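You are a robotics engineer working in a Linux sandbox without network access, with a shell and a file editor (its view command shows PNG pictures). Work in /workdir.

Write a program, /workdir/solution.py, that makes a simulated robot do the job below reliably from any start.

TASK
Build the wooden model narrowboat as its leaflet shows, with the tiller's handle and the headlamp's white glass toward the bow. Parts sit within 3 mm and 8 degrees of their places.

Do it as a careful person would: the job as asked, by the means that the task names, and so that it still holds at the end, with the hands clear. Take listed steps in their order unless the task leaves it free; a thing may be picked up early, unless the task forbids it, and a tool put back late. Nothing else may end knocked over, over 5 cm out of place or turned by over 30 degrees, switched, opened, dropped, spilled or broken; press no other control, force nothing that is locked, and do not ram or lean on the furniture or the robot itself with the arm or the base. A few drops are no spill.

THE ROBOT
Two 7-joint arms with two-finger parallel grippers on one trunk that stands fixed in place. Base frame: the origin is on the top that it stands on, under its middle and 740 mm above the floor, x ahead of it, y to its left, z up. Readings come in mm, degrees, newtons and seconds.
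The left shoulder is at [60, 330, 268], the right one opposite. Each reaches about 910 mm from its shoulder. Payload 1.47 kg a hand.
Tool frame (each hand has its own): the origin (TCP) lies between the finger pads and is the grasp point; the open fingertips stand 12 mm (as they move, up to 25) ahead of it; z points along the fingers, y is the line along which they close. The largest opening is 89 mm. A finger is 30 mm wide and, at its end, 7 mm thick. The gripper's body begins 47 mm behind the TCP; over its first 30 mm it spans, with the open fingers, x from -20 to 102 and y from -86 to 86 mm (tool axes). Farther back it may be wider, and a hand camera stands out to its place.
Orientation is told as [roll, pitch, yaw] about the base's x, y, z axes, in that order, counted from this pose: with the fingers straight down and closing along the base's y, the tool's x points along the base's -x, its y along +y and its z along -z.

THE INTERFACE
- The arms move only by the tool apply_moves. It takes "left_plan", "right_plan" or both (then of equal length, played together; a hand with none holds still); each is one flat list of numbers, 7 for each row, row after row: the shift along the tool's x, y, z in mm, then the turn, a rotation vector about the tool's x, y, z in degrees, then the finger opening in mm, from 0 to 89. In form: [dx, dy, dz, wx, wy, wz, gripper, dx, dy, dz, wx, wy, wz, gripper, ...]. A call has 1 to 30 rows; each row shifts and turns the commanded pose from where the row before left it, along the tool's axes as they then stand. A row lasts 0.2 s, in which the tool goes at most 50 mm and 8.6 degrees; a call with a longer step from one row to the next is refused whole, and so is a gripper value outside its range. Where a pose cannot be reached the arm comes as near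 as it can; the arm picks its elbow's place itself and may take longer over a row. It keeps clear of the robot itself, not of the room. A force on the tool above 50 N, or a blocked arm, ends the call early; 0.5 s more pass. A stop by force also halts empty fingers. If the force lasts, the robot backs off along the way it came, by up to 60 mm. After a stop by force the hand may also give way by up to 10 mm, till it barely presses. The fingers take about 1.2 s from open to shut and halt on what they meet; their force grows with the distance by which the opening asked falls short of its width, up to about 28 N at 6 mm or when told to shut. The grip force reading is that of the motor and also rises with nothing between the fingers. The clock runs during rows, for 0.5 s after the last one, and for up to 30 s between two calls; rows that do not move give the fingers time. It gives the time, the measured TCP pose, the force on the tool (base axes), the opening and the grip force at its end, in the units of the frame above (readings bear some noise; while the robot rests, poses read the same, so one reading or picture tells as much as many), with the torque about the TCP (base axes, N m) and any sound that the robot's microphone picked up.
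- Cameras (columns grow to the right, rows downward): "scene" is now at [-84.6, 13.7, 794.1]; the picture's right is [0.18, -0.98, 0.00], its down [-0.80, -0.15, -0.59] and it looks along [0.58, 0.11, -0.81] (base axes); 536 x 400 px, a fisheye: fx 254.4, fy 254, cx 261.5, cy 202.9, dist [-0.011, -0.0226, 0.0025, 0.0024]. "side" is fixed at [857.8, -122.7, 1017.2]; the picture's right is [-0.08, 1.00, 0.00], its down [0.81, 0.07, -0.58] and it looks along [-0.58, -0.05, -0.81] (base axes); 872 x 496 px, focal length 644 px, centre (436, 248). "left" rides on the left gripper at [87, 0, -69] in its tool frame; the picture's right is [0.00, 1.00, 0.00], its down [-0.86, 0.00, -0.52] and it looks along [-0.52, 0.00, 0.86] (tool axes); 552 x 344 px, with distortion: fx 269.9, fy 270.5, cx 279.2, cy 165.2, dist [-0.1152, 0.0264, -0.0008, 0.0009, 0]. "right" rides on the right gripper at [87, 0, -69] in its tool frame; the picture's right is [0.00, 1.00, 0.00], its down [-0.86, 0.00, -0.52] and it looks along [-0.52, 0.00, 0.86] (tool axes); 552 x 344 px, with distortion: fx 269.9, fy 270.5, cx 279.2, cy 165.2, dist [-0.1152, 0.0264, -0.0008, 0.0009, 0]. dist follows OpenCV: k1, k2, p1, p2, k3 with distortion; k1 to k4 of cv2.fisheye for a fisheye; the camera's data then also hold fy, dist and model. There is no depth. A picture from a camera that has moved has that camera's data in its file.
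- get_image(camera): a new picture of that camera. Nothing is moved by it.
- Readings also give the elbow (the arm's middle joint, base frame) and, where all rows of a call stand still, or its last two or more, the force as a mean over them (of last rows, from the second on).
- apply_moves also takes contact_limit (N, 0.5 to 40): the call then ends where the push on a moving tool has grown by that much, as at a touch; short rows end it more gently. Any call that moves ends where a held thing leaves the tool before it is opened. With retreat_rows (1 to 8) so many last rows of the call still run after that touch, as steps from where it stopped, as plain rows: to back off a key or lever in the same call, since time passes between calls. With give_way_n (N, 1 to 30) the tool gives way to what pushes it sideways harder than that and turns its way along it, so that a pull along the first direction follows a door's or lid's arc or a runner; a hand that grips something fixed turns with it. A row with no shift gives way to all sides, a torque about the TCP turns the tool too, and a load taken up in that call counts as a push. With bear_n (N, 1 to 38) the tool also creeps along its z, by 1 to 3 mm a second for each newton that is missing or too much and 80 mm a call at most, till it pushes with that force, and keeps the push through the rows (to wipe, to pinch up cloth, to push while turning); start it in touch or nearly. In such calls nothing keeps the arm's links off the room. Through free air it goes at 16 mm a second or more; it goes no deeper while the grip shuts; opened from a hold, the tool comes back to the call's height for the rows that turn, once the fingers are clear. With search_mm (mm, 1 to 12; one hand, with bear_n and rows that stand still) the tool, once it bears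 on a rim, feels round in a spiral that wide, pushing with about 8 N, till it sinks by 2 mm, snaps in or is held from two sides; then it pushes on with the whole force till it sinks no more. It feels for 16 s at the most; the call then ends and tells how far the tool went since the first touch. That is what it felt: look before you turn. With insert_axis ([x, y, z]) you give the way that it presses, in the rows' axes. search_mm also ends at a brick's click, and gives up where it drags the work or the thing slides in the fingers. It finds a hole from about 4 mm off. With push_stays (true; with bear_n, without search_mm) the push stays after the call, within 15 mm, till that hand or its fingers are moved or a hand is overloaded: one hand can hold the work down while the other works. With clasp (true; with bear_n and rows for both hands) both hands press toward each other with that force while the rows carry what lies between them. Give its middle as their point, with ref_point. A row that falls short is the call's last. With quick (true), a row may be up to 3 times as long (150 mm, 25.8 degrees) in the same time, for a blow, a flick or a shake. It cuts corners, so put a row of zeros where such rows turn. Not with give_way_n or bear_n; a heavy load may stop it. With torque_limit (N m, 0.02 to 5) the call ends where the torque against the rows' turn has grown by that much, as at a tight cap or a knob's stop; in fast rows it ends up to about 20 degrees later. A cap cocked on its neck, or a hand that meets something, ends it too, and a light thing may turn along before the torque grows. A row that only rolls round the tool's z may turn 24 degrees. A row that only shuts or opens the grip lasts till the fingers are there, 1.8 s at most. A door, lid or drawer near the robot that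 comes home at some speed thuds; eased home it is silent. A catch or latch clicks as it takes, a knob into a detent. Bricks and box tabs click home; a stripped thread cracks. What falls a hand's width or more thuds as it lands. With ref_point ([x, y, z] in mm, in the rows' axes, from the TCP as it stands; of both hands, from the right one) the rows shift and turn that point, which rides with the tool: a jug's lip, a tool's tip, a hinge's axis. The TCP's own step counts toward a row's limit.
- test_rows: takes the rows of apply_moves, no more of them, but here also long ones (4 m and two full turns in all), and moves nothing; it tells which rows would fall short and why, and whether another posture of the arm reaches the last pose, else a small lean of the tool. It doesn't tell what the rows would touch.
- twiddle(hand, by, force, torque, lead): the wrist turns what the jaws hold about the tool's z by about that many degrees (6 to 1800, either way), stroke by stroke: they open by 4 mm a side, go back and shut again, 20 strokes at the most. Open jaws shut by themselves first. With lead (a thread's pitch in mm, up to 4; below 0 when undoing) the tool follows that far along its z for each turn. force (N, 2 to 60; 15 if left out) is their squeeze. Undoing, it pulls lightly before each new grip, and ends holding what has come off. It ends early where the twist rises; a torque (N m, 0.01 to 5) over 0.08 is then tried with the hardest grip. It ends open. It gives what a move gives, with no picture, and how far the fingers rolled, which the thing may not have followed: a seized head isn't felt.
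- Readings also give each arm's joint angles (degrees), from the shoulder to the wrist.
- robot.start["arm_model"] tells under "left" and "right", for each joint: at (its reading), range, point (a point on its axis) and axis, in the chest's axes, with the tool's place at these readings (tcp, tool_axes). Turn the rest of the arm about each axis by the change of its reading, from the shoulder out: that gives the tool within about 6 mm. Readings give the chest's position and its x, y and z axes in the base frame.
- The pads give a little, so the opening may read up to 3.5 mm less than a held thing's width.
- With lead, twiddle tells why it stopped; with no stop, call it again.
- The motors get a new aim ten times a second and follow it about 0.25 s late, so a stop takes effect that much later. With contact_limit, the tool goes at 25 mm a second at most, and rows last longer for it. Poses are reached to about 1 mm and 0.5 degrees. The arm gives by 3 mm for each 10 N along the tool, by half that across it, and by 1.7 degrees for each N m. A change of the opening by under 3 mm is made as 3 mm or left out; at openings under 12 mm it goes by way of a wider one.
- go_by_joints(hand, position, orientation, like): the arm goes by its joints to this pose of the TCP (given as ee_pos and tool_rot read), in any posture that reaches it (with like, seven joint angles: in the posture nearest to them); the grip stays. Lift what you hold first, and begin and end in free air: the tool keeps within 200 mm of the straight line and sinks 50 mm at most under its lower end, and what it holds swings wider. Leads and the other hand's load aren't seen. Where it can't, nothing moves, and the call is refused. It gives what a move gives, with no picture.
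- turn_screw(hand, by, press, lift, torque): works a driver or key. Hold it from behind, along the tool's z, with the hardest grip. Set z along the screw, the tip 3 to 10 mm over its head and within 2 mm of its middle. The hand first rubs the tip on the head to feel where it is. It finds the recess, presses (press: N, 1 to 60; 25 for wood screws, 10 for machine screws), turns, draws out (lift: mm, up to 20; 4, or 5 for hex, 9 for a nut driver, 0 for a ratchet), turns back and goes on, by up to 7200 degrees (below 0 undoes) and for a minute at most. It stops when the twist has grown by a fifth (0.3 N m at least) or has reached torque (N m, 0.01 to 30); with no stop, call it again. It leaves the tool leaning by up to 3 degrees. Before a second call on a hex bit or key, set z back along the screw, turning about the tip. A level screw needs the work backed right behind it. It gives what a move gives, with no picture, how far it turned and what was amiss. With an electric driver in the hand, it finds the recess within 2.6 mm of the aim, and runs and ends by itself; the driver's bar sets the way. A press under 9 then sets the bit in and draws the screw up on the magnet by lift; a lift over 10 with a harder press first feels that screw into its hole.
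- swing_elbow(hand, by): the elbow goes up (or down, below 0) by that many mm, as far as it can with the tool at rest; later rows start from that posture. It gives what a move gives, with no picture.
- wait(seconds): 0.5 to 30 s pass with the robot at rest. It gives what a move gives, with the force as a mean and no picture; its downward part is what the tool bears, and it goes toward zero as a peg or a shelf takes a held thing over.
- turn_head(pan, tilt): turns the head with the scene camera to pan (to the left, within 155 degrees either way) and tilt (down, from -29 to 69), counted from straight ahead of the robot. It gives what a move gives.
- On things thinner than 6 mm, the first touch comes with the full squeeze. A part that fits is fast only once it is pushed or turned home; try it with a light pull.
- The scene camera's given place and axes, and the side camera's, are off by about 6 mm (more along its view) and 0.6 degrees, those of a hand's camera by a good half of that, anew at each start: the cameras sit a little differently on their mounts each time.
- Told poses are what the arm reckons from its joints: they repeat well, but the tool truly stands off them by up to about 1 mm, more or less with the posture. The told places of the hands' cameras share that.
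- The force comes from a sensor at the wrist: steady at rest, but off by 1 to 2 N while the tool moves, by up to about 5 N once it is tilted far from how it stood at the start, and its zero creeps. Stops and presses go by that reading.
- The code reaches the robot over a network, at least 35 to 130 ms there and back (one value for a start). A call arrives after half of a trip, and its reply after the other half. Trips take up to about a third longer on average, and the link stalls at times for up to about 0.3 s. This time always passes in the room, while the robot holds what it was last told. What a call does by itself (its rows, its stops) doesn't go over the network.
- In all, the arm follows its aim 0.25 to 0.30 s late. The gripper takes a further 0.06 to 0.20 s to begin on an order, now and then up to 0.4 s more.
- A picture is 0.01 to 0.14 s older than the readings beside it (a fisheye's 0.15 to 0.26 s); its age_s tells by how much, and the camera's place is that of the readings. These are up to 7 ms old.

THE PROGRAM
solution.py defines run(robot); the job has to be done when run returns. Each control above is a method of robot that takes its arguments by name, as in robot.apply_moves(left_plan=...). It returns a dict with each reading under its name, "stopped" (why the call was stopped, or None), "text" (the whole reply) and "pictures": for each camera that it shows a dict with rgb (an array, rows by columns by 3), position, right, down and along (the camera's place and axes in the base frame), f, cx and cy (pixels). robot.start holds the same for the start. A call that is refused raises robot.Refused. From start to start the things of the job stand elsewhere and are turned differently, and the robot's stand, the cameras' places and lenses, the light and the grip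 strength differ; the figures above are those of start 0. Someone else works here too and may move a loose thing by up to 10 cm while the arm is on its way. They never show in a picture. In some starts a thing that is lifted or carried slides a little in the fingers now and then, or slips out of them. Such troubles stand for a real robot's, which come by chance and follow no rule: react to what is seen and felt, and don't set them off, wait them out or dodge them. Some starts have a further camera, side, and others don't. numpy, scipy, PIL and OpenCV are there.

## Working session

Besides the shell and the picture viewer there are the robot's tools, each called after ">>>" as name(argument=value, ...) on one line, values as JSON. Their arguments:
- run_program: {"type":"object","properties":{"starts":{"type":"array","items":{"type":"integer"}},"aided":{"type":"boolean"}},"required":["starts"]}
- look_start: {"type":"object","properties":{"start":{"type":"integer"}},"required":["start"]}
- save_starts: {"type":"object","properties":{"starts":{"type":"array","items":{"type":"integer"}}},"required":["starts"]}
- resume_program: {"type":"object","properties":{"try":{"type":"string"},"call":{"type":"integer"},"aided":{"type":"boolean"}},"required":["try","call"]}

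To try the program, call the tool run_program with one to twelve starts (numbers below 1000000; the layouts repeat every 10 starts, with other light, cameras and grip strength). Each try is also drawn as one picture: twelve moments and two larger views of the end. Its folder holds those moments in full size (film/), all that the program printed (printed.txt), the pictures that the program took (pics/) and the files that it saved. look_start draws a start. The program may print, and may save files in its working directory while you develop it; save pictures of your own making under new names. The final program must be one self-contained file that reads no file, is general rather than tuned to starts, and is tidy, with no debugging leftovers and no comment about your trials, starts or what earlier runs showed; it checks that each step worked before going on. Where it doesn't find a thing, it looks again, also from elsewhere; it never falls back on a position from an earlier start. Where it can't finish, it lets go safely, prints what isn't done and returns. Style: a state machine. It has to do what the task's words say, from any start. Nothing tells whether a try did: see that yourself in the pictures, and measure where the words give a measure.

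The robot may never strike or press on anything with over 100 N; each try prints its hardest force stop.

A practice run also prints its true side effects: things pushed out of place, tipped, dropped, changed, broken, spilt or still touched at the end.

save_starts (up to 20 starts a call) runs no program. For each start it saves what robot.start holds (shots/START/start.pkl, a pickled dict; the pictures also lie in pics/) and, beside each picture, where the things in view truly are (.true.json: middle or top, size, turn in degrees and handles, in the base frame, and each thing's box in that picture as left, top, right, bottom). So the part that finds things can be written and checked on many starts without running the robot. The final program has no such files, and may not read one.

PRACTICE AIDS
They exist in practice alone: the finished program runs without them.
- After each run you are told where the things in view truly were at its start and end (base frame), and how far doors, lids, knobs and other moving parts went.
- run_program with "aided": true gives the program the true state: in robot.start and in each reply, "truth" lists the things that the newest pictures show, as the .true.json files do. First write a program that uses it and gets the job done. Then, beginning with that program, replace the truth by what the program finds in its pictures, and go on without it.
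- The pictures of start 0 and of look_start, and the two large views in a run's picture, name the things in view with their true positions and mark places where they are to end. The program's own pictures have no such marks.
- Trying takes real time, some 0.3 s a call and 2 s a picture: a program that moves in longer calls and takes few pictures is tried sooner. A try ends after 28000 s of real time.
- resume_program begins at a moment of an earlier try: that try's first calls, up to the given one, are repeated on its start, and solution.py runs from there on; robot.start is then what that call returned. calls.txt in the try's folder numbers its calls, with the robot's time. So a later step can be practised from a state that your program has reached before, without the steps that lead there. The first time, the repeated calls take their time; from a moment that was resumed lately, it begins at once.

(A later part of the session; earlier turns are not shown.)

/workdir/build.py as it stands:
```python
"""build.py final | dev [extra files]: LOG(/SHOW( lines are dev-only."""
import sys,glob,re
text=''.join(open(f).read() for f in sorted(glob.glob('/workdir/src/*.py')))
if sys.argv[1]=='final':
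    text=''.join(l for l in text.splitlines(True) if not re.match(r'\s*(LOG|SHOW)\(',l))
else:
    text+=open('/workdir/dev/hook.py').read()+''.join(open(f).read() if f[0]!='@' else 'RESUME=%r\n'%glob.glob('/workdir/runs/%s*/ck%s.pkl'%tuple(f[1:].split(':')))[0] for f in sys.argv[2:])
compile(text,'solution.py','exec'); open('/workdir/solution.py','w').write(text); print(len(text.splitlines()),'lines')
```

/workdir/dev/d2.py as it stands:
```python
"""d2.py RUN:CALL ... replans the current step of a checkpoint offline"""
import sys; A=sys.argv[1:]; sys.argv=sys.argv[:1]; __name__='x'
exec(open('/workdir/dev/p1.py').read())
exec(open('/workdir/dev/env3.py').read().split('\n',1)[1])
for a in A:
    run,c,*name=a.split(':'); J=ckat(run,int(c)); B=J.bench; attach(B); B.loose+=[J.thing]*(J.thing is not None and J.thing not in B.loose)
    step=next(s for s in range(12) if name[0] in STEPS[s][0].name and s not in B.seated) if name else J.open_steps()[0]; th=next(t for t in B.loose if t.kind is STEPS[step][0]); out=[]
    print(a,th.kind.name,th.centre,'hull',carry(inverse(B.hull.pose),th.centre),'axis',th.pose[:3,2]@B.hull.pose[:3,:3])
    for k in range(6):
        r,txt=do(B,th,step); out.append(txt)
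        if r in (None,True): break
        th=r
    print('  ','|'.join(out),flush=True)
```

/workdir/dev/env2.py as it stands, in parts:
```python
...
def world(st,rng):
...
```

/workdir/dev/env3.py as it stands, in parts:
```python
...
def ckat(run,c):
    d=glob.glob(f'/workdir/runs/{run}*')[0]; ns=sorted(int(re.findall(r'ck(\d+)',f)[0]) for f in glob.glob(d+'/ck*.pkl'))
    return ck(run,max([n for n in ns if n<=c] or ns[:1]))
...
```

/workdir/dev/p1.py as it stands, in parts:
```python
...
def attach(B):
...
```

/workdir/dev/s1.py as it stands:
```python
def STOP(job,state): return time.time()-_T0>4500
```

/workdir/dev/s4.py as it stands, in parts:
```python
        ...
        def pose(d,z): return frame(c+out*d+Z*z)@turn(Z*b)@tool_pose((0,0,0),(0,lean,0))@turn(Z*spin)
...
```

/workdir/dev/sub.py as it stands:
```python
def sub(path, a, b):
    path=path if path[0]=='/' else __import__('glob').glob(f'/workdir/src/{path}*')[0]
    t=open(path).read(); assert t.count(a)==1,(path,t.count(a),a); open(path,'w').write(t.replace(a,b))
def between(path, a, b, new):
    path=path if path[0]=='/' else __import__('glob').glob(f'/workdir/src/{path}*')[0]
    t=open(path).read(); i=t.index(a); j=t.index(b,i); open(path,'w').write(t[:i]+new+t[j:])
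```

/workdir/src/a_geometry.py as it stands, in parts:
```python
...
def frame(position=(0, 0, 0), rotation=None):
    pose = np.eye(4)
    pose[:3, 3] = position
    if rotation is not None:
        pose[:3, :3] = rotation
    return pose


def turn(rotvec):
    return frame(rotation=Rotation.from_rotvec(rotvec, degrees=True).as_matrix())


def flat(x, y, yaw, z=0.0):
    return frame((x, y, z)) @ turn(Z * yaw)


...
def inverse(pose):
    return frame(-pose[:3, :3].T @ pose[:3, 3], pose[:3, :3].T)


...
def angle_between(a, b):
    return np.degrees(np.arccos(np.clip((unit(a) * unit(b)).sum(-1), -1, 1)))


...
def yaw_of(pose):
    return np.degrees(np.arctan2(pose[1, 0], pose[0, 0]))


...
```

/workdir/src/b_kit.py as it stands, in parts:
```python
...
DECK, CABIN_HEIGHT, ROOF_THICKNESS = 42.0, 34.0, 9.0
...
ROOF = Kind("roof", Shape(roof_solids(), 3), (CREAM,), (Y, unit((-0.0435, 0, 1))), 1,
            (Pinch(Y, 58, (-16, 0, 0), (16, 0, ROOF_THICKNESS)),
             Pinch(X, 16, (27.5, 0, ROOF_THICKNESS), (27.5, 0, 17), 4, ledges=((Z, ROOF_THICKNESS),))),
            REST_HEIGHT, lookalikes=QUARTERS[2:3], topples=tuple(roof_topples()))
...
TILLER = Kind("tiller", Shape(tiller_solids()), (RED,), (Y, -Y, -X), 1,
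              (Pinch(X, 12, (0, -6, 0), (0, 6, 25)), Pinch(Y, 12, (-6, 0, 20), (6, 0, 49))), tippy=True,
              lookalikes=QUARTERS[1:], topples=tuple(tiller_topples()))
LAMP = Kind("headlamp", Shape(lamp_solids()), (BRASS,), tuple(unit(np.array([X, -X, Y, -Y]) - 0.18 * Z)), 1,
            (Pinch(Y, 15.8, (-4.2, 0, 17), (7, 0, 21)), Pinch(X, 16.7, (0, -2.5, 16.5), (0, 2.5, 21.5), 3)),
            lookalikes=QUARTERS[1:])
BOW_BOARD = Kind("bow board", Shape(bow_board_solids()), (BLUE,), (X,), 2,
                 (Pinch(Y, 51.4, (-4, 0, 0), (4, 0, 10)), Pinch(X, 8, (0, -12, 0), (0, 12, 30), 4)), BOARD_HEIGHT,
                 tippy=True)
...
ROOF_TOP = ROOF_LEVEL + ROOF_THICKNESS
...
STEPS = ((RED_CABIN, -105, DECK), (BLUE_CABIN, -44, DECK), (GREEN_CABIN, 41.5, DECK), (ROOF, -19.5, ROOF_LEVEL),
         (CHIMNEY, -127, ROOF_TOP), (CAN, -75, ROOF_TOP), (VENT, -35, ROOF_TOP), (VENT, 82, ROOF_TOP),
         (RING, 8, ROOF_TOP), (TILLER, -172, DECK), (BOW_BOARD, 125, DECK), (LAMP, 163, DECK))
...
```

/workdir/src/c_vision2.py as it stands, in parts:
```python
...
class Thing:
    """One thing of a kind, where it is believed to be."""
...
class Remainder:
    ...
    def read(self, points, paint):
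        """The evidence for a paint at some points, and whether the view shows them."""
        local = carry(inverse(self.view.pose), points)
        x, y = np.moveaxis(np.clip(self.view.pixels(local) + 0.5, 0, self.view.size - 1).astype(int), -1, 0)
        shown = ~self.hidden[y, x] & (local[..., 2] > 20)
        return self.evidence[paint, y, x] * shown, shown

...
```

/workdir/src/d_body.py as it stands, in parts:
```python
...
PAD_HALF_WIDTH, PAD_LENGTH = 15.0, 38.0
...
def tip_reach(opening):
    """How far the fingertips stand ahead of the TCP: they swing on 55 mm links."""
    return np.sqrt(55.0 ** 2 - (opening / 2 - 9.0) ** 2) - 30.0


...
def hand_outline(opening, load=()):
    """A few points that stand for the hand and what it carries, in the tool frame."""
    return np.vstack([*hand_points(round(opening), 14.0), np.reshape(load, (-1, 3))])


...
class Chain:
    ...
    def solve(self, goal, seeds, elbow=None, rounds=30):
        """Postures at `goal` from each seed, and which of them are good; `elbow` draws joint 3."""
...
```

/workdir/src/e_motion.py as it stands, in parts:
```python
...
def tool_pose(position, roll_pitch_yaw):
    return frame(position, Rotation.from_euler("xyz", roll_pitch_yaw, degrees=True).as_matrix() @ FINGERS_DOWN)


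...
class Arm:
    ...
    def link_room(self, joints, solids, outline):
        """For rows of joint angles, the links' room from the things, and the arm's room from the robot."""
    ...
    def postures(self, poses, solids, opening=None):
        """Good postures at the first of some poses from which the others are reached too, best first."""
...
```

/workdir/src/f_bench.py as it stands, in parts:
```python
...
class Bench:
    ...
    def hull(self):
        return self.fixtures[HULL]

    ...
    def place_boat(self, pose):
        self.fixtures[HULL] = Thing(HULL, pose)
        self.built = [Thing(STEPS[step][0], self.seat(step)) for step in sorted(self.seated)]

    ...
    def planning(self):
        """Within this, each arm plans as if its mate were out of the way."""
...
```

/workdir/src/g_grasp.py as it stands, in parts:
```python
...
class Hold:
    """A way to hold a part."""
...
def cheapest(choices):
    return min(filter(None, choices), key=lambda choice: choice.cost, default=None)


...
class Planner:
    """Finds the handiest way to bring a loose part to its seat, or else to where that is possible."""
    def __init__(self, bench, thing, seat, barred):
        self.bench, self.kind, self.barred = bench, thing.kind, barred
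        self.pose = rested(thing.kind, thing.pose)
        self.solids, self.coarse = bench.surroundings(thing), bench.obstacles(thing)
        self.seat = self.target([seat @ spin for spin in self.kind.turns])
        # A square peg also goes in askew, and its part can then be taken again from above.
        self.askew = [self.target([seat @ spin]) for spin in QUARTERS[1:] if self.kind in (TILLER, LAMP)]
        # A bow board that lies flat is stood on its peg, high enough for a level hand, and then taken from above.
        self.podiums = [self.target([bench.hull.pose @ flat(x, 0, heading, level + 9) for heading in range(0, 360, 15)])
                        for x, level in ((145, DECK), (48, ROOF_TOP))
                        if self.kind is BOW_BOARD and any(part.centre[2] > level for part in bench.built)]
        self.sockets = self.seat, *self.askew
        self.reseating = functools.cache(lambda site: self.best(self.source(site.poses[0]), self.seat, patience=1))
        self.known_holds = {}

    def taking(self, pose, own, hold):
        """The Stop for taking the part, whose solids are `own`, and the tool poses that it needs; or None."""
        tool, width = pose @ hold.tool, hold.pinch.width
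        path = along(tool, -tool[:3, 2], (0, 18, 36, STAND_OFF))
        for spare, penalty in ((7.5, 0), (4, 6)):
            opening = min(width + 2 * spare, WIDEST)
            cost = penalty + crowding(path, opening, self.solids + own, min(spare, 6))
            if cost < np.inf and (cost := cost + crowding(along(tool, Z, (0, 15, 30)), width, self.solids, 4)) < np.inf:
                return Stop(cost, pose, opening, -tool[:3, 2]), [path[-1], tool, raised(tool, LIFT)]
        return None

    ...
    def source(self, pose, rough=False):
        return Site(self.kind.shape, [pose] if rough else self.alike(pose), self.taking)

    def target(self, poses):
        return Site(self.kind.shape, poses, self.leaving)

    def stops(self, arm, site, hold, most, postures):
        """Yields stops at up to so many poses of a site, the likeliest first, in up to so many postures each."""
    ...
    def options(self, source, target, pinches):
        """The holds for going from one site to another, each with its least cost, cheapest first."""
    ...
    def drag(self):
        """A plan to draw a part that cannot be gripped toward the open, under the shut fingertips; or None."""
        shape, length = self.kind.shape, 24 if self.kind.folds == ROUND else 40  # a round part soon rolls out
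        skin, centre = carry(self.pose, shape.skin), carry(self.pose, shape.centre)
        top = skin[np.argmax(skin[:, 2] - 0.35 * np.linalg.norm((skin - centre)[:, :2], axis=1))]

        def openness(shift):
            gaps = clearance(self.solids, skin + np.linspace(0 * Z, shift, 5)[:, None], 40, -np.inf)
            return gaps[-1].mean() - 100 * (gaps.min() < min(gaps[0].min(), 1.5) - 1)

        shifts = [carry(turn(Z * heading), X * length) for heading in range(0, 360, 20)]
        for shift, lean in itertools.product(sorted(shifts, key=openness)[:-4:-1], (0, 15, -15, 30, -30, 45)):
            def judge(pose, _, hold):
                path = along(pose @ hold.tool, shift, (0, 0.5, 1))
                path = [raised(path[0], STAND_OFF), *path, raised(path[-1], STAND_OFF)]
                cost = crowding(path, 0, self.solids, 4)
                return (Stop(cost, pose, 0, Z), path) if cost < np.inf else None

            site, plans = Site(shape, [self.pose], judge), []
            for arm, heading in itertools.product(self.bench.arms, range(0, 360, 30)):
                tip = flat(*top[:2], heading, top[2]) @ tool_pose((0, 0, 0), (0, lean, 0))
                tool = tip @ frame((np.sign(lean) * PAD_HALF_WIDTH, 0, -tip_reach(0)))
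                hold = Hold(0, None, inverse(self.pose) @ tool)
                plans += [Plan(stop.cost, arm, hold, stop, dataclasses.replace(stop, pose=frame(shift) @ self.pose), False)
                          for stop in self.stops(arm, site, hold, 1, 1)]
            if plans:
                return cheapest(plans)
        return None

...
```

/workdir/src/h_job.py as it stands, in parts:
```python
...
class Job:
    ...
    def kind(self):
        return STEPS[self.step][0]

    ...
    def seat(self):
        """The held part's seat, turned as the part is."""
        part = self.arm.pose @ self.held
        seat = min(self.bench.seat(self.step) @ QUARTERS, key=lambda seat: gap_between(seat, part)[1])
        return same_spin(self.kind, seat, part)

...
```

```bash
cd /workdir && python - <<'E'
exec(open('/workdir/dev/sub.py').read())
sub('g_grasp',"""        for shift, lean in itertools.product(sorted(shifts, key=openness)[:-4:-1], (0, 15, -15, 30, -30, 45)):
""","""        leans = [0 * Y] + [axis * angle for angle in (15, -15, 30, -30, 45, -45, 60, -60) for axis in (Y, X)]
        for shift, lean in itertools.product(sorted(shifts, key=openness)[:-4:-1], leans):
""")
sub('g_grasp',"""                tip = flat(*top[:2], heading, top[2]) @ tool_pose((0, 0, 0), (0, lean, 0))
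                tool = tip @ frame((np.sign(lean) * PAD_HALF_WIDTH, 0, -tip_reach(0)))
                hold = Hold(0, None, inverse(self.pose) @ tool)
""","""                tip = flat(*top[:2], heading, top[2]) @ tool_pose((0, 0, 0), lean)
                lowest = np.sign(-tip[2, :3].round(3)) * (PAD_HALF_WIDTH, 7, tip_reach(0))
                hold = Hold(0, None, inverse(self.pose) @ tip @ frame(-lowest))
""")
E
(DROP=1 timeout 560 python dev/d2.py 028_start80:629:can) 2>&1 | tail -8 & (DROP=1 REST=1 timeout 560 python dev/p4.py 0,3 wat,chi 40,-425) 2>&1 | tail -16; wait
```

```text
028_start80:629:can water can [  79.85 -415.68   10.86] hull [ 306.27 -207.9    10.33] axis [-0.41  0.91 -0.07]
   DRAG r13 45 [12. -1.] low20.4 17s|wate^94 r212 60/60 DETR[308 189] 17+4s|wate^92 r69 15/77
0 chim^90 r101 60/30 2+4s
0 wate^92 r147 60/32 DET[315 195] 9+3s|wate^0 r27 0/0
3 chim^90 r200 60/60 DET[ 467 -387] 16+2s|chim^90 r69 15/75 4+1s
3 wate^92 r181 60/60 DET[ 467 -382] 7+2s|wate^92 r69 15/77
```

```bash
cd /workdir && grep -n "bow board" runs/028_start83/log.txt | grep -E "== CHOOSE" | head -1; grep -E "bow" runs/028_start83/log.txt | grep -v "^.*== " | cut -c1-150 | tail -32; tail -5 runs/028_start83/log.txt | cut -c1-150
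```

```text
644: 2052 c1443 == CHOOSE bow board t=2677
  190 c125 inspect [255.15 -416.59 28.46] bow board 3 bow board@[256.00 -402.20 31.50]t0m0.82
  995 c760 inspect [253.25 -397.02 28.40] bow board 3 bow board@[255.70 -402.50 31.80]t0m0.75
 2022 c1427   true-lost bow board [255.00 -403.00 32.00] hull [419.68 5.97 31.40] tilt 0 yaw -90.00
 2052 c1443 stock (bow board@[255.70 -402.50 31.80]t0m0.75) missing (water can)
 2055 c1443 plan bow board@[255.70 -402.50 31.80]t0m0.75 left 41.85 seat 51.40 15.00 15.01
 2072 c1459   DROP bow board first [266.40 -291.30 122.50] hull [308.07 18.21 121.91] 0.00
 2080 c1468   true-lost bow board [263.00 -255.00 20.00] hull [271.74 15.03 19.41] tilt 90 yaw -75.00
 2099 c1484 inspect [267.17 -253.96 28.19] bow board 3 bow board@[263.30 -254.60 20.20]t89m0.85
 2100 c1484 stock (bow board@[263.30 -254.60 20.20]t89m0.85) missing (water can)
 2122 c1484 plan bow board@[263.30 -254.60 20.20]t89m0.85 left 1057.65 detour 51.40 0.00 0.00
 2164 c1510 examine bow board 1 0.75 (1.43 1.49)
 2178 c1510 plan bow board@[480.70 331.30 4.80]t91m0.00 left 1047.04 detour 51.40 0.00 0.00
 2201 c1532 examine bow board 1 0.83 (1.32 2.86)
 2213 c1532 plan bow board@[481.50 332.30 4.80]t87m0.00 left 1037.15 detour 51.40 0.00 0.00
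 2239 c1555 examine bow board 1 0.84 (1.71 1.34)
 2246 c1555 plan bow board@[360.10 211.00 4.40]t91m0.00 right 1051.06 detour 51.40 0.00 0.00
 2283 c1591 examine bow board 1 0.78 (0.60 2.83)
 2309 c1591 plan bow board@[464.90 -282.90 5.50]t93m0.00 right 1035.61 detour 51.40 0.00 0.00
 2336 c1613 examine bow board 1 0.81 (0.56 1.50)
 2358 c1613 plan bow board@[464.40 -282.80 5.80]t92m0.00 right 1035.94 detour 51.40 0.00 0.00
 2377 c1632 examine bow board 1 0.84 (0.30 1.32)
 2403 c1632 plan bow board@[464.70 -282.40 5.20]t91m0.00 right 1041.06 detour 51.40 0.00 0.00
 2432 c1654 examine bow board 1 0.82 (0.87 1.42)
 2439 c1654 plan bow board@[329.20 332.10 5.20]t91m0.00 right 1054.36 detour 51.40 0.00 0.00
 2459 c1676 examine bow board 1 0.81 (0.32 0.66)
 2466 c1676 plan bow board@[330.10 332.40 4.90]t91m0.00 right 1046.38 detour 51.40 0.00 0.00
 2485 c1696 examine bow board 1 0.82 (0.58 1.51)
 2610 c1793 examine life ring 3 0.92 (1.61 1.00)
 2610 c1793   shown o145
 2612 c1793 examine headlamp 3 0.80 (0.77 0.56)
 2612 c1793   shown o146
 2612 c1793 == FINISH headlamp t=3351
```

```bash
cd /workdir && cat > dev/d3.py <<'E'
import sys; A=sys.argv[1:]; sys.argv=sys.argv[:1]; __name__='x'
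exec(open('/workdir/dev/p1.py').read())
for st in map(int,A):
    rng=np.random.default_rng(st); B=world(10+st,rng); attach(B); step=10; kind=BOW_BOARD
    for s in range(step+1): B.loose.remove(t0:=next(t for t in B.loose if t.kind is STEPS[s][0]))
    B.seated=set(range(step)); B.place_boat(B.hull.pose)
    th=Thing(kind,flat(450,-350,0)@kind.stands[0]); B.loose.append(th)
    P=Planner(B,th,B.seat(step),[])
    out=[]
    with B.planning():
        for n,site in enumerate([P.seat]+P.podiums):
            ops=P.options(P.source(P.pose),site,kind.pinches); ok=set()
            for c,h in ops:
                tool=site.poses[0]@h.tool; tag=f"{angle_between(tool[:3,2],-Z):.0f}{'+-'[int(h.tool[1,1]>0)]}"
                if any(site.judge(k,h) for k in range(len(site.poses))):
                    ok.add(tag+''.join(a.hand[0] for a in B.arms if cheapest(P.stops(a,site,h,2,1))))
            out.append(f"{n}:{len(ops)} {sorted(ok)} re{(P.reseating(site).cost if n and P.reseating(site) else -1):.0f}")
    print(st,B.seat(step)[:2,3].round(),*out)
E
python dev/d3.py 0 1 2 3 4 & python dev/d3.py 5 6 7 8 9; wait
```

```text
0 [ 238. -192.] 0:1 [] re-1 1:2 ['90+r'] re48 2:2 ['90+r'] re55
1 [205. -45.] 0:1 [] re-1 1:2 ['90+lr'] re41 2:2 ['90+'] re40
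2 [ 262. -214.] 0:1 [] re-1 1:2 ['90+r'] re41 2:2 ['90+r'] re39
3 [ 245. -109.] 0:1 [] re-1 1:2 ['90+r'] re40 2:2 ['90+'] re40
4 [256. -96.] 0:1 [] re-1 1:2 ['90+r'] re39 2:2 ['90+'] re40
5 [238. -12.] 0:1 [] re-1 1:2 ['90+l'] re40 2:2 ['90+lr'] re40
6 [ 255. -195.] 0:1 [] re-1 1:2 ['90+r'] re42 2:2 ['90+r'] re39
7 [217. -98.] 0:1 [] re-1 1:2 ['90+lr'] re40 2:2 ['90+'] re40
8 [271.  64.] 0:1 [] re-1 1:2 ['90+lr'] re40 2:2 ['90+lr'] re40
9 [ 205. -145.] 0:1 [] re-1 1:2 ['90+r'] re46 2:2 ['90+'] re43
```

```bash
cd /workdir && cat > dev/d4.py <<'E'
import sys; A=sys.argv[1:]; sys.argv=sys.argv[:1]; __name__='x'
exec(open('/workdir/dev/p1.py').read())
exec(open('/workdir/dev/env3.py').read().split('\n',1)[1])
J=ckat('028_start83',1613); B=J.bench; attach(B); th=J.thing; step=10; kind=BOW_BOARD
print([(t.kind.name,t.centre.round()) for t in B.loose], J.barred, B.hull.pose[:3,3], yaw_of(B.hull.pose))
P=Planner(B,th,B.seat(step),[]); out=[]
with B.planning():
    for n,site in enumerate([P.seat]+P.podiums):
        ops=P.options(P.source(P.pose),site,kind.pinches); ok=set()
        for c,h in ops:
            tool=site.poses[0]@h.tool; tag=f"{angle_between(tool[:3,2],-Z):.0f}{'+-'[int(h.tool[1,1]>0)]}"
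            ks=[k for k in range(len(site.poses)) if site.judge(k,h)]
            print(n,tag,ks,[(a.hand,k) for a in B.arms for k in ks if a.postures(site.judge(k,h)[1],P.coarse,60)],[a.hand[0] for a in B.arms if cheapest(P.stops(a,site,h,2,1))])
        print(P.reseating(site) and P.reseating(site).cost if n else '')
E
python dev/d4.py
```

```text
[('headlamp', array([  85., -132.,   19.])), ('tiller', array([408.,   5.,  -4.])), ('bow board', array([ 464., -283.,    6.]))] [(<x.Arm object at 0x7f5c8f807230>, array([[  0.5 ,   0.87,  -0.  , 407.62],
       [  0.87,  -0.5 ,   0.  ,   3.87],
       [  0.  ,   0.  ,  -1.  ,  57.85],
       [  0.  ,   0.  ,   0.  ,   1.  ]])), (<x.Arm object at 0x7f5c8f807230>, array([[  0.  ,   1.  ,  -0.  , 407.47],
       [  1.  ,  -0.  ,   0.  ,   3.81],
       [ -0.  ,   0.  ,  -1.  ,  57.88],
       [  0.  ,   0.  ,   0.  ,   1.  ]]))] [246.04  16.62   0.54] -89.59095435932272
0 90+ [] [] []

1 90+ [8, 9, 10, 16, 17] [] []
1 90- [] [] []
42.537632511498344
2 90+ [11, 12, 13] [] []
2 90- [] [] []
40.093804352549576
```

```bash
cd /workdir && cat > dev/d4.py <<'E'
import sys; A=sys.argv[1:]; sys.argv=sys.argv[:1]; __name__='x'
exec(open('/workdir/dev/p1.py').read())
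exec(open('/workdir/dev/env3.py').read().split('\n',1)[1])
J=ckat('028_start83',1613); B=J.bench; attach(B); th=J.thing; step=10; kind=BOW_BOARD
B.loose=[t for t in B.loose if t.kind is not TILLER]
P=Planner(B,th,B.seat(step),[]); out=[]
with B.planning():
    for n,site in enumerate(P.podiums):
        c,h=P.options(P.source(P.pose),site,kind.pinches)[0]
        for k in range(24):
            tool=site.poses[k]@h.tool; s=''
            for a in B.arms:
                j,g=a.chain.solve(tool,np.vstack([a.chain.seeds]*3),np.repeat([0,50,-50],24))
                if g.any():
                    j=j[g]; r=a.link_room(j,P.coarse,hand_outline(60)); b=r.argmax(); s+=f' {a.hand[0]} room {r[b]:.0f} free {a.link_room(j,[],hand_outline(60)).max():.0f} {j[b].round()}'
            print(n,k,tool[:3,3].round(),tool[:3,2].round(2),bool(site.judge(k,h)),s)
E
python dev/d4.py | cut -c1-200
```

```text
0 0 [ 247. -109.   69.] [ 0.01 -1.    0.  ] False  l room -58 free 27 [-13.  53.  49. 145. 121.  59. 157.] r room -58 free 27 [  29.   70.   49.   94.  -41.  138. -160.]
0 1 [ 242. -110.   69.] [ 0.27 -0.96  0.  ] False  r room -25 free 26 [ 77.  48.   0. 107. -30. 111. 168.]
0 2 [ 237. -112.   69.] [ 0.51 -0.86  0.  ] False  r room -2 free 25 [ 84.  44.   1. 117. -38. 106. 169.]
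0 3 [ 233. -115.   69.] [ 0.71 -0.7   0.  ] False  l room -53 free -53 [ 151.   55.  -51.  144. -118.   56. -158.] r room -23 free -23 [  41.   60.   51.  123.  -62.  132. -168.]
0 4 [ 230. -119.   69.] [ 0.87 -0.49  0.  ] False  l room -54 free -54 [  45.   52.   47.  142. -136.  118.  158.] r room -54 free -54 [152.  52. -47. 141. -26.  70. 150.]
0 5 [ 228. -123.   69.] [ 0.97 -0.25  0.  ] False  l room -29 free -29 [  51.   58.   49.  129. -120.  124.  158.] r room -31 free -31 [168.  54. -50. 152. -30.  58. 154.]
0 6 [ 228. -129.   69.] [1.   0.01 0.  ] False  l room -10 free 26 [145.  63. -49. 116. -49.  61. 147.] r room -10 free 4 [169.  46. -45. 161. -49.  57. 171.]
0 7 [ 228. -134.   69.] [0.96 0.27 0.  ] False  l room 4 free 7 [138.  69. -48. 101. -34.  74. 135.] r room 4 free 23 [ 119.   31.   -2.  166.  -79.   86. -163.]
0 8 [ 230. -138.   69.] [0.86 0.51 0.  ] True  l room -38 free -38 [130.  78. -49.  81. -22.  90. 127.] r room -30 free -30 [  95.   40.   18.  173.  -95.  106. -151.]
0 9 [ 233. -142.   69.] [0.7  0.71 0.  ] True  l room -104 free -104 [ 93.  78.   0.  50. -55. 126. 140.] r room -96 free -96 [ 127.   51.    0.  176.  -95.   96. -133.]
0 10 [ 237. -145.   69.] [0.49 0.87 0.  ] True  r room -66 free -66 [-33.  39.   2. 174.  90.  88. 147.]
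0 11 [ 242. -147.   69.] [ 0.25  0.97 -0.  ] False  r room -20 free -20 [ 39.  51. -44. 168.  97. 128. 160.]
0 12 [ 247. -148.   69.] [-0.01  1.   -0.  ] False  r room 10 free 27 [ -82.   50.   47.  163.   46.   51. -170.]
0 13 [ 252. -147.   69.] [-0.27  0.96 -0.  ] False  r room 10 free 27 [ -73.   51.   48.  154.   35.   58. -159.]
0 14 [ 257. -145.   69.] [-0.51  0.86 -0.  ] False  r room 10 free 27 [ -64.   54.   49.  144.   25.   66. -149.]
0 15 [ 261. -142.   69.] [-0.71  0.7  -0.  ] False  r room 11 free 27 [ -54.   59.   49.  134.   17.   76. -142.]
0 16 [ 264. -138.   69.] [-0.87  0.49 -0.  ] True  r room 4 free 27 [ -44.   63.   50.  123.   10.   86. -137.]
0 17 [ 266. -133.   69.] [-0.97  0.25 -0.  ] True  r room -32 free 27 [  15.   47.   -0.  110.   32.  110. -168.]
0 18 [ 266. -128.   69.] [-1.   -0.01 -0.  ] False  l room -91 free 27 [  65.   89.  -58.   52.  107.  150. -145.] r room -91 free 27 [ 68.  76. -56.  95.  45. 142. 155.]
0 19 [ 266. -123.   69.] [-0.96 -0.27 -0.  ] False  l room -93 free 27 [   5.   78.   50.   83.   22.   88. -127.] r room -93 free 27 [ -11.   73.   50.   94.   -6.  117. -135.]
0 20 [ 264. -119.   69.] [-0.86 -0.51 -0.  ] False  l room -66 free 27 [  -5.   70.   50.  102.   33.   72. -135.] r room -66 free 26 [ 76.  74. -49.  84.  27. 136. 150.]
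0 21 [ 261. -115.   69.] [-0.7  -0.71 -0.  ] False  l room -25 free 27 [ -10.   63.   49.  118.   50.   59. -147.] r room -25 free 22 [ 83.  75. -49.  84.  20. 133. 145.]
0 22 [ 257. -111.   69.] [-0.49 -0.87 -0.  ] False  l room -10 free 27 [  36.   39.    0.  128.   96.   89. -168.] r room -2 free 21 [ 93.  75. -50.  86.  13. 127. 139.]
0 23 [ 252. -110.   69.] [-0.25 -0.97  0.  ] False  l room -26 free 27 [  91.   51.  -47.  144.  137.  117. -158.] r room -25 free 27 [ 62.  56.  -0.  92. -16. 122. 172.]
1 0 [246. -12. 112.] [ 0.01 -1.    0.  ] False  l room -45 free 29 [-27.  29.  48. 162. 110.  71. 171.] r room -45 free 22 [ 74.  62.   0.  71. -23. 135. 163.]
1 1 [241. -13. 112.] [ 0.27 -0.96  0.  ] False  l room -24 free -23 [-17.  26.  46. 170. 134.  83. 162.] r room -24 free 25 [ 80.  56.   0.  83. -32. 127. 160.]
1 2 [237. -15. 112.] [ 0.51 -0.86  0.  ] False  r room 9 free 9 [ 87.  49.   0.  96. -39. 118. 159.]
1 3 [233. -18. 112.] [ 0.71 -0.7   0.  ] False  l room 16 free 16 [ 147.   26.  -46.  167. -124.   77. -165.] r room 19 free 19 [ 93.  43.   0. 109. -46. 110. 160.]
1 4 [229. -22. 112.] [ 0.87 -0.49  0.  ] False  l room -15 free -15 [  46.   30.   50.  161. -120.  110.  170.] r room -15 free -15 [ 98.  36.   0. 122. -55. 103. 162.]
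1 5 [228. -26. 112.] [ 0.97 -0.25  0.  ] False  l room -39 free -39 [105.  24.  -2. 148. -91.  89. 172.] r room -48 free -48 [102.  30.   0. 135. -64.  97. 166.]
1 6 [227. -32. 112.] [1.   0.01 0.  ] False  l room -45 free -45 [ 56.  44.  49. 135. -92. 121. 168.] r room -39 free -39 [106.  24.  -0. 147. -75.  92. 172.]
1 7 [228. -37. 112.] [0.96 0.27 0.  ] False  l room 3 free 3 [ 56.  52.  50. 120. -84. 130. 168.] r room -8 free -8 [159.  73. -34. 143. 120. -46.   7.]
1 8 [230. -41. 112.] [0.86 0.51 0.  ] False  l room -2 free -2 [ 97.  44.   0. 107. -56. 107. 156.] r room 24 free 24 [ 160.   26.  -48.  169.  -98.   72. -171.]
1 9 [233. -45. 112.] [0.7  0.71 0.  ] False  l room -29 free -29 [132.  67. -50.  96. -19.  97. 129.] r room -11 free -11 [ 161.   30.  -49.  176. -116.   76. -156.]
1 10 [237. -48. 112.] [0.49 0.87 0.  ] False  l room -46 free -46 [120.  74. -50.  79. -13. 112. 127.]
1 11 [241. -50. 112.] [ 0.25  0.97 -0.  ] True  l room -20 free -20 [ 82.  70.   0.  56. -35. 138. 152.] r room -27 free -27 [ 14.  15.   2. 176. 120.  95. 170.]
1 12 [246. -51. 112.] [-0.01  1.   -0.  ] True  r room -50 free -34 [ -51.   77.   31.  154. -106.  -40.  -30.]
1 13 [251. -50. 112.] [-0.27  0.96 -0.  ] True  r room 19 free 45 [ -45.   33.   50.  156.   73.   67. -172.]
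1 14 [256. -48. 112.] [-0.51  0.86 -0.  ] False  r room 19 free 60 [ -41.   40.   50.  146.   55.   68. -159.]
1 15 [260. -45. 112.] [-0.71  0.7  -0.  ] False  r room 0 free 60 [ -36.   47.   50.  134.   40.   73. -148.]
1 16 [263. -41. 112.] [-0.87  0.49 -0.  ] False  l room -48 free 12 [  61.   87.  -50.   34.   67.  161. -167.] r room -46 free 60 [  20.   38.   -0.  118.   52.  105. -162.]
1 17 [265. -36. 112.] [-0.97  0.25 -0.  ] False  l room -73 free 28 [  66.   78.  -50.   59.   66.  154. -171.] r room -73 free 50 [ -19.   61.   50.  109.   19.   94. -134.]
1 18 [266. -31. 112.] [-1.   -0.01 -0.  ] False  l room -79 free 41 [   0.   71.   50.   86.   15.  105. -127.] r room -79 free 40 [  -8.   67.   50.   95.   12.  106. -131.]
1 19 [265. -26. 112.] [-0.96 -0.27 -0.  ] False  l room -68 free 53 [ -10.   64.   50.  102.   23.   91. -131.] r room -68 free 31 [  37.   58.    0.   79.   29.  129. -161.]
1 20 [263. -22. 112.] [-0.86 -0.51 -0.  ] False  l room -42 free 60 [ -19.   57.   50.  117.   33.   78. -138.] r room -42 free 19 [ 72.  77. -50.  62.  40. 152. 165.]
1 21 [260. -18. 112.] [-0.7  -0.71 -0.  ] False  l room -1 free 60 [ -25.   49.   50.  131.   48.   69. -149.] r room -10 free 11 [ 76.  80. -50.  54.  29. 153. 155.]
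1 22 [256. -14. 112.] [-0.49 -0.87 -0.  ] False  l room 19 free 60 [ -29.   41.   50.  142.   67.   64. -162.] r room 7 free 7 [ 84.  81. -50.  54.  16. 149. 144.]
1 23 [251. -13. 112.] [-0.25 -0.97  0.  ] False  l room -24 free 43 [  75.   33.  -49.  154.  109.  112. -170.] r room -24 free 4 [  42.   80.   50.   56.  -32.  153. -158.]
```

```bash
cd /workdir && python - <<'E'
exec(open('/workdir/dev/sub.py').read())
between('g_grasp',"        # A bow board that lies flat is stood","        self.sockets =","""        self.podiums = [self.target(poses) for poses in self.podium_poses()]
""")
sub('g_grasp',"""    def taking(self, pose, own, hold):""","""    def podium_poses(self):
        \"\"\"Yields where to put a bow board that lies flat, so that it can then be taken in a way that seats it.

        Laid on the narrow bow, it lets the fingers reach down beside it. Else it is stood on its peg.
        \"\"\"
        hull, built = self.bench.hull.pose, [part.kind for part in self.bench.built]
        if self.kind is BOW_BOARD and LAMP not in built:
            yield from ([hull @ frame((162, 0, DECK + 4)) @ turn(Y * 90) @ spin] for spin in self.kind.turns)
        if self.kind is BOW_BOARD and ROOF in built:
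            for x, level in (145, DECK), (48, ROOF_TOP):
                yield [hull @ flat(x, 0, heading, level + 9) for heading in range(0, 360, 15)]

    def taking(self, pose, own, hold):""")
E
sed -n 135,152p src/g_grasp.py
(DROP=1 timeout 560 python dev/p4.py 0,1,2,3,4 bow) 2>&1 | tail -8 & (DROP=1 timeout 560 python dev/p4.py 5,6,7,8,9 bow) 2>&1 | tail -16; wait
```

```text
    def __init__(self, shape, poses, judge):
        self.poses, self.stops = poses, {}
        solids = functools.cache(lambda k: moved(shape.solids, poses[k]))
        self.judge = functools.cache(lambda k, hold: judge(poses[k], solids(k), hold))


class Planner:
    """Finds the handiest way to bring a loose part to its seat, or else to where that is possible."""

    def __init__(self, bench, thing, seat, barred):
        self.bench, self.kind, self.barred = bench, thing.kind, barred
        self.pose = rested(thing.kind, thing.pose)
        self.solids, self.coarse = bench.surroundings(thing), bench.obstacles(thing)
        self.seat = self.target([seat @ spin for spin in self.kind.turns])
        # A square peg also goes in askew, and its part can then be taken again from above.
        self.askew = [self.target([seat @ spin]) for spin in QUARTERS[1:] if self.kind in (TILLER, LAMP)]
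        self.podiums = [self.target(poses) for poses in self.podium_poses()]
        self.sockets = self.seat, *self.askew
0 bow ^90 r194 0/90 DET[ 221 -117] 15+1s|bow ^0 l39 0/0
1 bow ^90 r228 30/30 DET[205 -82] 20+0s|bow ^90 l98 30/60
2 bow ^90 r239 0/0 DET[ 450 -420] 7+0s|bow ^90 r141 0/90 DET[ 263 -137] 4+0s|bow ^0 l39 0/0
3 bow ^90 r326 45/45 DETR[ 450 -288] 14+2s|bow ^90 r144 0/90 DET[ 245 -129] 9+1s|bow ^0 l62 15/15
4 bow ^90 r240 15/15 DET[ 403 -378] 15+0s|bow ^90 r134 0/90 DET[ 256 -116] 6+1s|bow ^0 r38 0/0
5 bow ^90 l278 15/15 DETR[ 462 -300] 12+2s|bow ^90 r131 0/0 DET[237 -49] 5+1s|bow ^90 l79 15/75
6 bow ^90 r158 0/90 DET[ 255 -118] 10+1s|bow ^0 l39 0/0
7 bow ^90 r310 30/30 DETR[ 439 -409] 11+0s|bow ^90 r143 0/90 DET[ 216 -118] 7+1s|bow ^0 l40 0/0
8 bow ^90 l137 0/0 DET[272  27] 20+1s|bow ^90 l73 15/75
9 bow ^90 r258 30/30 DET[374 294] 16+4s|bow ^90 r158 0/90 DET[ 205 -165] 6+5s|bow ^0 l61 15/15
```

```bash
cd /workdir && cat > dev/d3.py <<'E'
import sys; A=sys.argv[1:]; sys.argv=sys.argv[:1]; __name__='x'
exec(open('/workdir/dev/p1.py').read())
for st in map(int,A):
    rng=np.random.default_rng(st); B=world(10+st,rng); attach(B); step=10; kind=BOW_BOARD
    for s in range(step+1): B.loose.remove(t0:=next(t for t in B.loose if t.kind is STEPS[s][0]))
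    B.seated=set(range(step)); B.place_boat(B.hull.pose)
    th=Thing(kind,flat(450,-350,0)@kind.stands[0]); B.loose.append(th)
    P=Planner(B,th,B.seat(step),[])
    with B.planning():
        site=P.podiums[0]; src=P.source(site.poses[0]); out=[]
        for c,h in P.options(src,P.seat,kind.pinches):
            t=site.poses[0]@h.tool
            out.append(f"{angle_between(t[:3,2],-Z):.0f}{'+-'[int(h.tool[1,1]>0)]}{c:.0f}:{'T' if src.judge(0,h) else ''}{''.join(a.hand[0] for a in B.arms if cheapest(P.stops(a,src,h,2,1)))}/{'S' if any(P.seat.judge(k,h) for k in (0,1)) else ''}{''.join(a.hand[0] for a in B.arms if cheapest(P.stops(a,P.seat,h,2,1)))}")
        print(st,B.seat(step)[:2,3].round(),*out, '||',[(round(c),''.join(a.hand[0] for a in B.arms if cheapest(P.stops(a,site,h,2,1)))) for c,h in P.options(P.source(P.pose),site,kind.pinches)[:4]])
E
python dev/d3.py 0 1 2 3 4 & python dev/d3.py 5 6 7 8 9; wait
```

```text
0 [ 238. -192.] 0+52:Tlr/ 15+56:Tl/Sr 75-61:/Sl 30+64:Tr/Sr 0+65:Tlr/ 60-69:Tr/Sl 45+74:/Sr 75-80:/Sl 60+87:/Sl 75+97:/Slr 75+116:/Sl || [(31, 'lr'), (31, 'lr'), (41, 'l'), (41, 'lr')]
1 [205. -45.] 0+52:Tlr/ 15+56:Tlr/S 75-61:/Slr 30+64:Tlr/Sl 0+65:Tlr/ 60-69:T/Slr 45+74:/Sl 75-80:/Slr 60+87:/Slr 75+97:/Slr 75+116:/Slr || [(31, 'lr'), (31, 'lr'), (41, 'lr'), (41, 'lr')]
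2 [ 262. -214.] 0+52:Tlr/ 15+56:Tl/Sr 75-61:/Sl 30+64:T/Sr 0+65:Tlr/ 60-69:Tr/S 45+74:/S 75-80:/Sl 60+87:/S 75+97:/Slr 75+116:/Sl || [(31, 'lr'), (31, 'lr'), (41, 'l'), (41, 'lr')]
3 [ 245. -109.] 0+52:Tlr/ 15+56:Tl/S 75-61:/Slr 30+64:Tlr/Sr 0+65:Tlr/ 60-69:T/Slr 45+74:/Slr 75-80:/Slr 60+87:/Slr 75+97:/Slr 75+116:/Slr || [(31, 'lr'), (31, 'lr'), (41, 'lr'), (41, 'lr')]
4 [256. -96.] 0+52:Tlr/ 15+56:Tlr/S 75-61:/Slr 30+64:Tlr/Sr 0+65:Tlr/ 60-69:T/Slr 45+74:/Slr 75-80:/Slr 60+87:/Slr 75+97:/Slr 75+116:/Slr || [(31, 'lr'), (31, 'lr'), (41, 'lr'), (41, 'lr')]
5 [238. -12.] 0+52:Tlr/ 15+56:Tlr/Sl 75-61:/Slr 30+64:Tlr/Slr 0+65:Tlr/ 60-69:Tl/Slr 45+74:/Slr 75-80:/Slr 60+87:/Slr 75+97:/Slr 75+116:/Slr || [(31, 'lr'), (31, 'lr'), (41, 'lr'), (41, 'lr')]
6 [ 255. -195.] 0+52:Tlr/ 15+56:Tl/Sr 75-61:/Sl 30+64:T/Sr 0+65:Tlr/ 60-69:Tr/Slr 45+74:/S 75-80:/Sl 60+87:/Sl 75+97:/Sl 75+116:/Sl || [(31, 'lr'), (31, 'lr'), (41, 'l'), (41, 'lr')]
7 [217. -98.] 0+52:Tlr/ 15+56:Tl/S 75-61:/Slr 30+64:Tlr/S 0+65:Tlr/ 60-69:T/Slr 45+74:/Slr 75-80:T/Slr 60+87:/Slr 75+97:/Slr 75+116:/Slr || [(31, 'lr'), (31, 'lr'), (41, 'lr'), (41, 'lr')]
8 [271.  64.] 0+52:Tlr/ 15+56:Tlr/Slr 75-61:/Slr 30+64:Tlr/Slr 0+65:Tlr/ 60-69:Tlr/Slr 45+74:/Slr 75-80:Tlr/Slr 60+87:/Slr 75+97:/Slr 75+116:/Slr || [(31, 'lr'), (31, 'lr'), (41, 'lr'), (41, 'lr')]
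9 [ 205. -145.] 0+52:Tl/ 15+56:Tl/S 75-61:/Sl 30+64:Tlr/S 0+65:Tl/ 60-69:T/Slr 45+74:/Sl 75-80:/Sl 60+87:/Slr 75+97:/Sl 75+116:/Sl || [(31, 'lr'), (31, 'lr'), (41, 'l'), (41, 'lr')]
```

```bash
cd /workdir; python build.py dev dev/s1.py; du -sh runs; df -h /workdir | tail -1
```

```text
2728 lines
3.2G	runs
/dev/vda        252G  4.9G   77G   6% /
```

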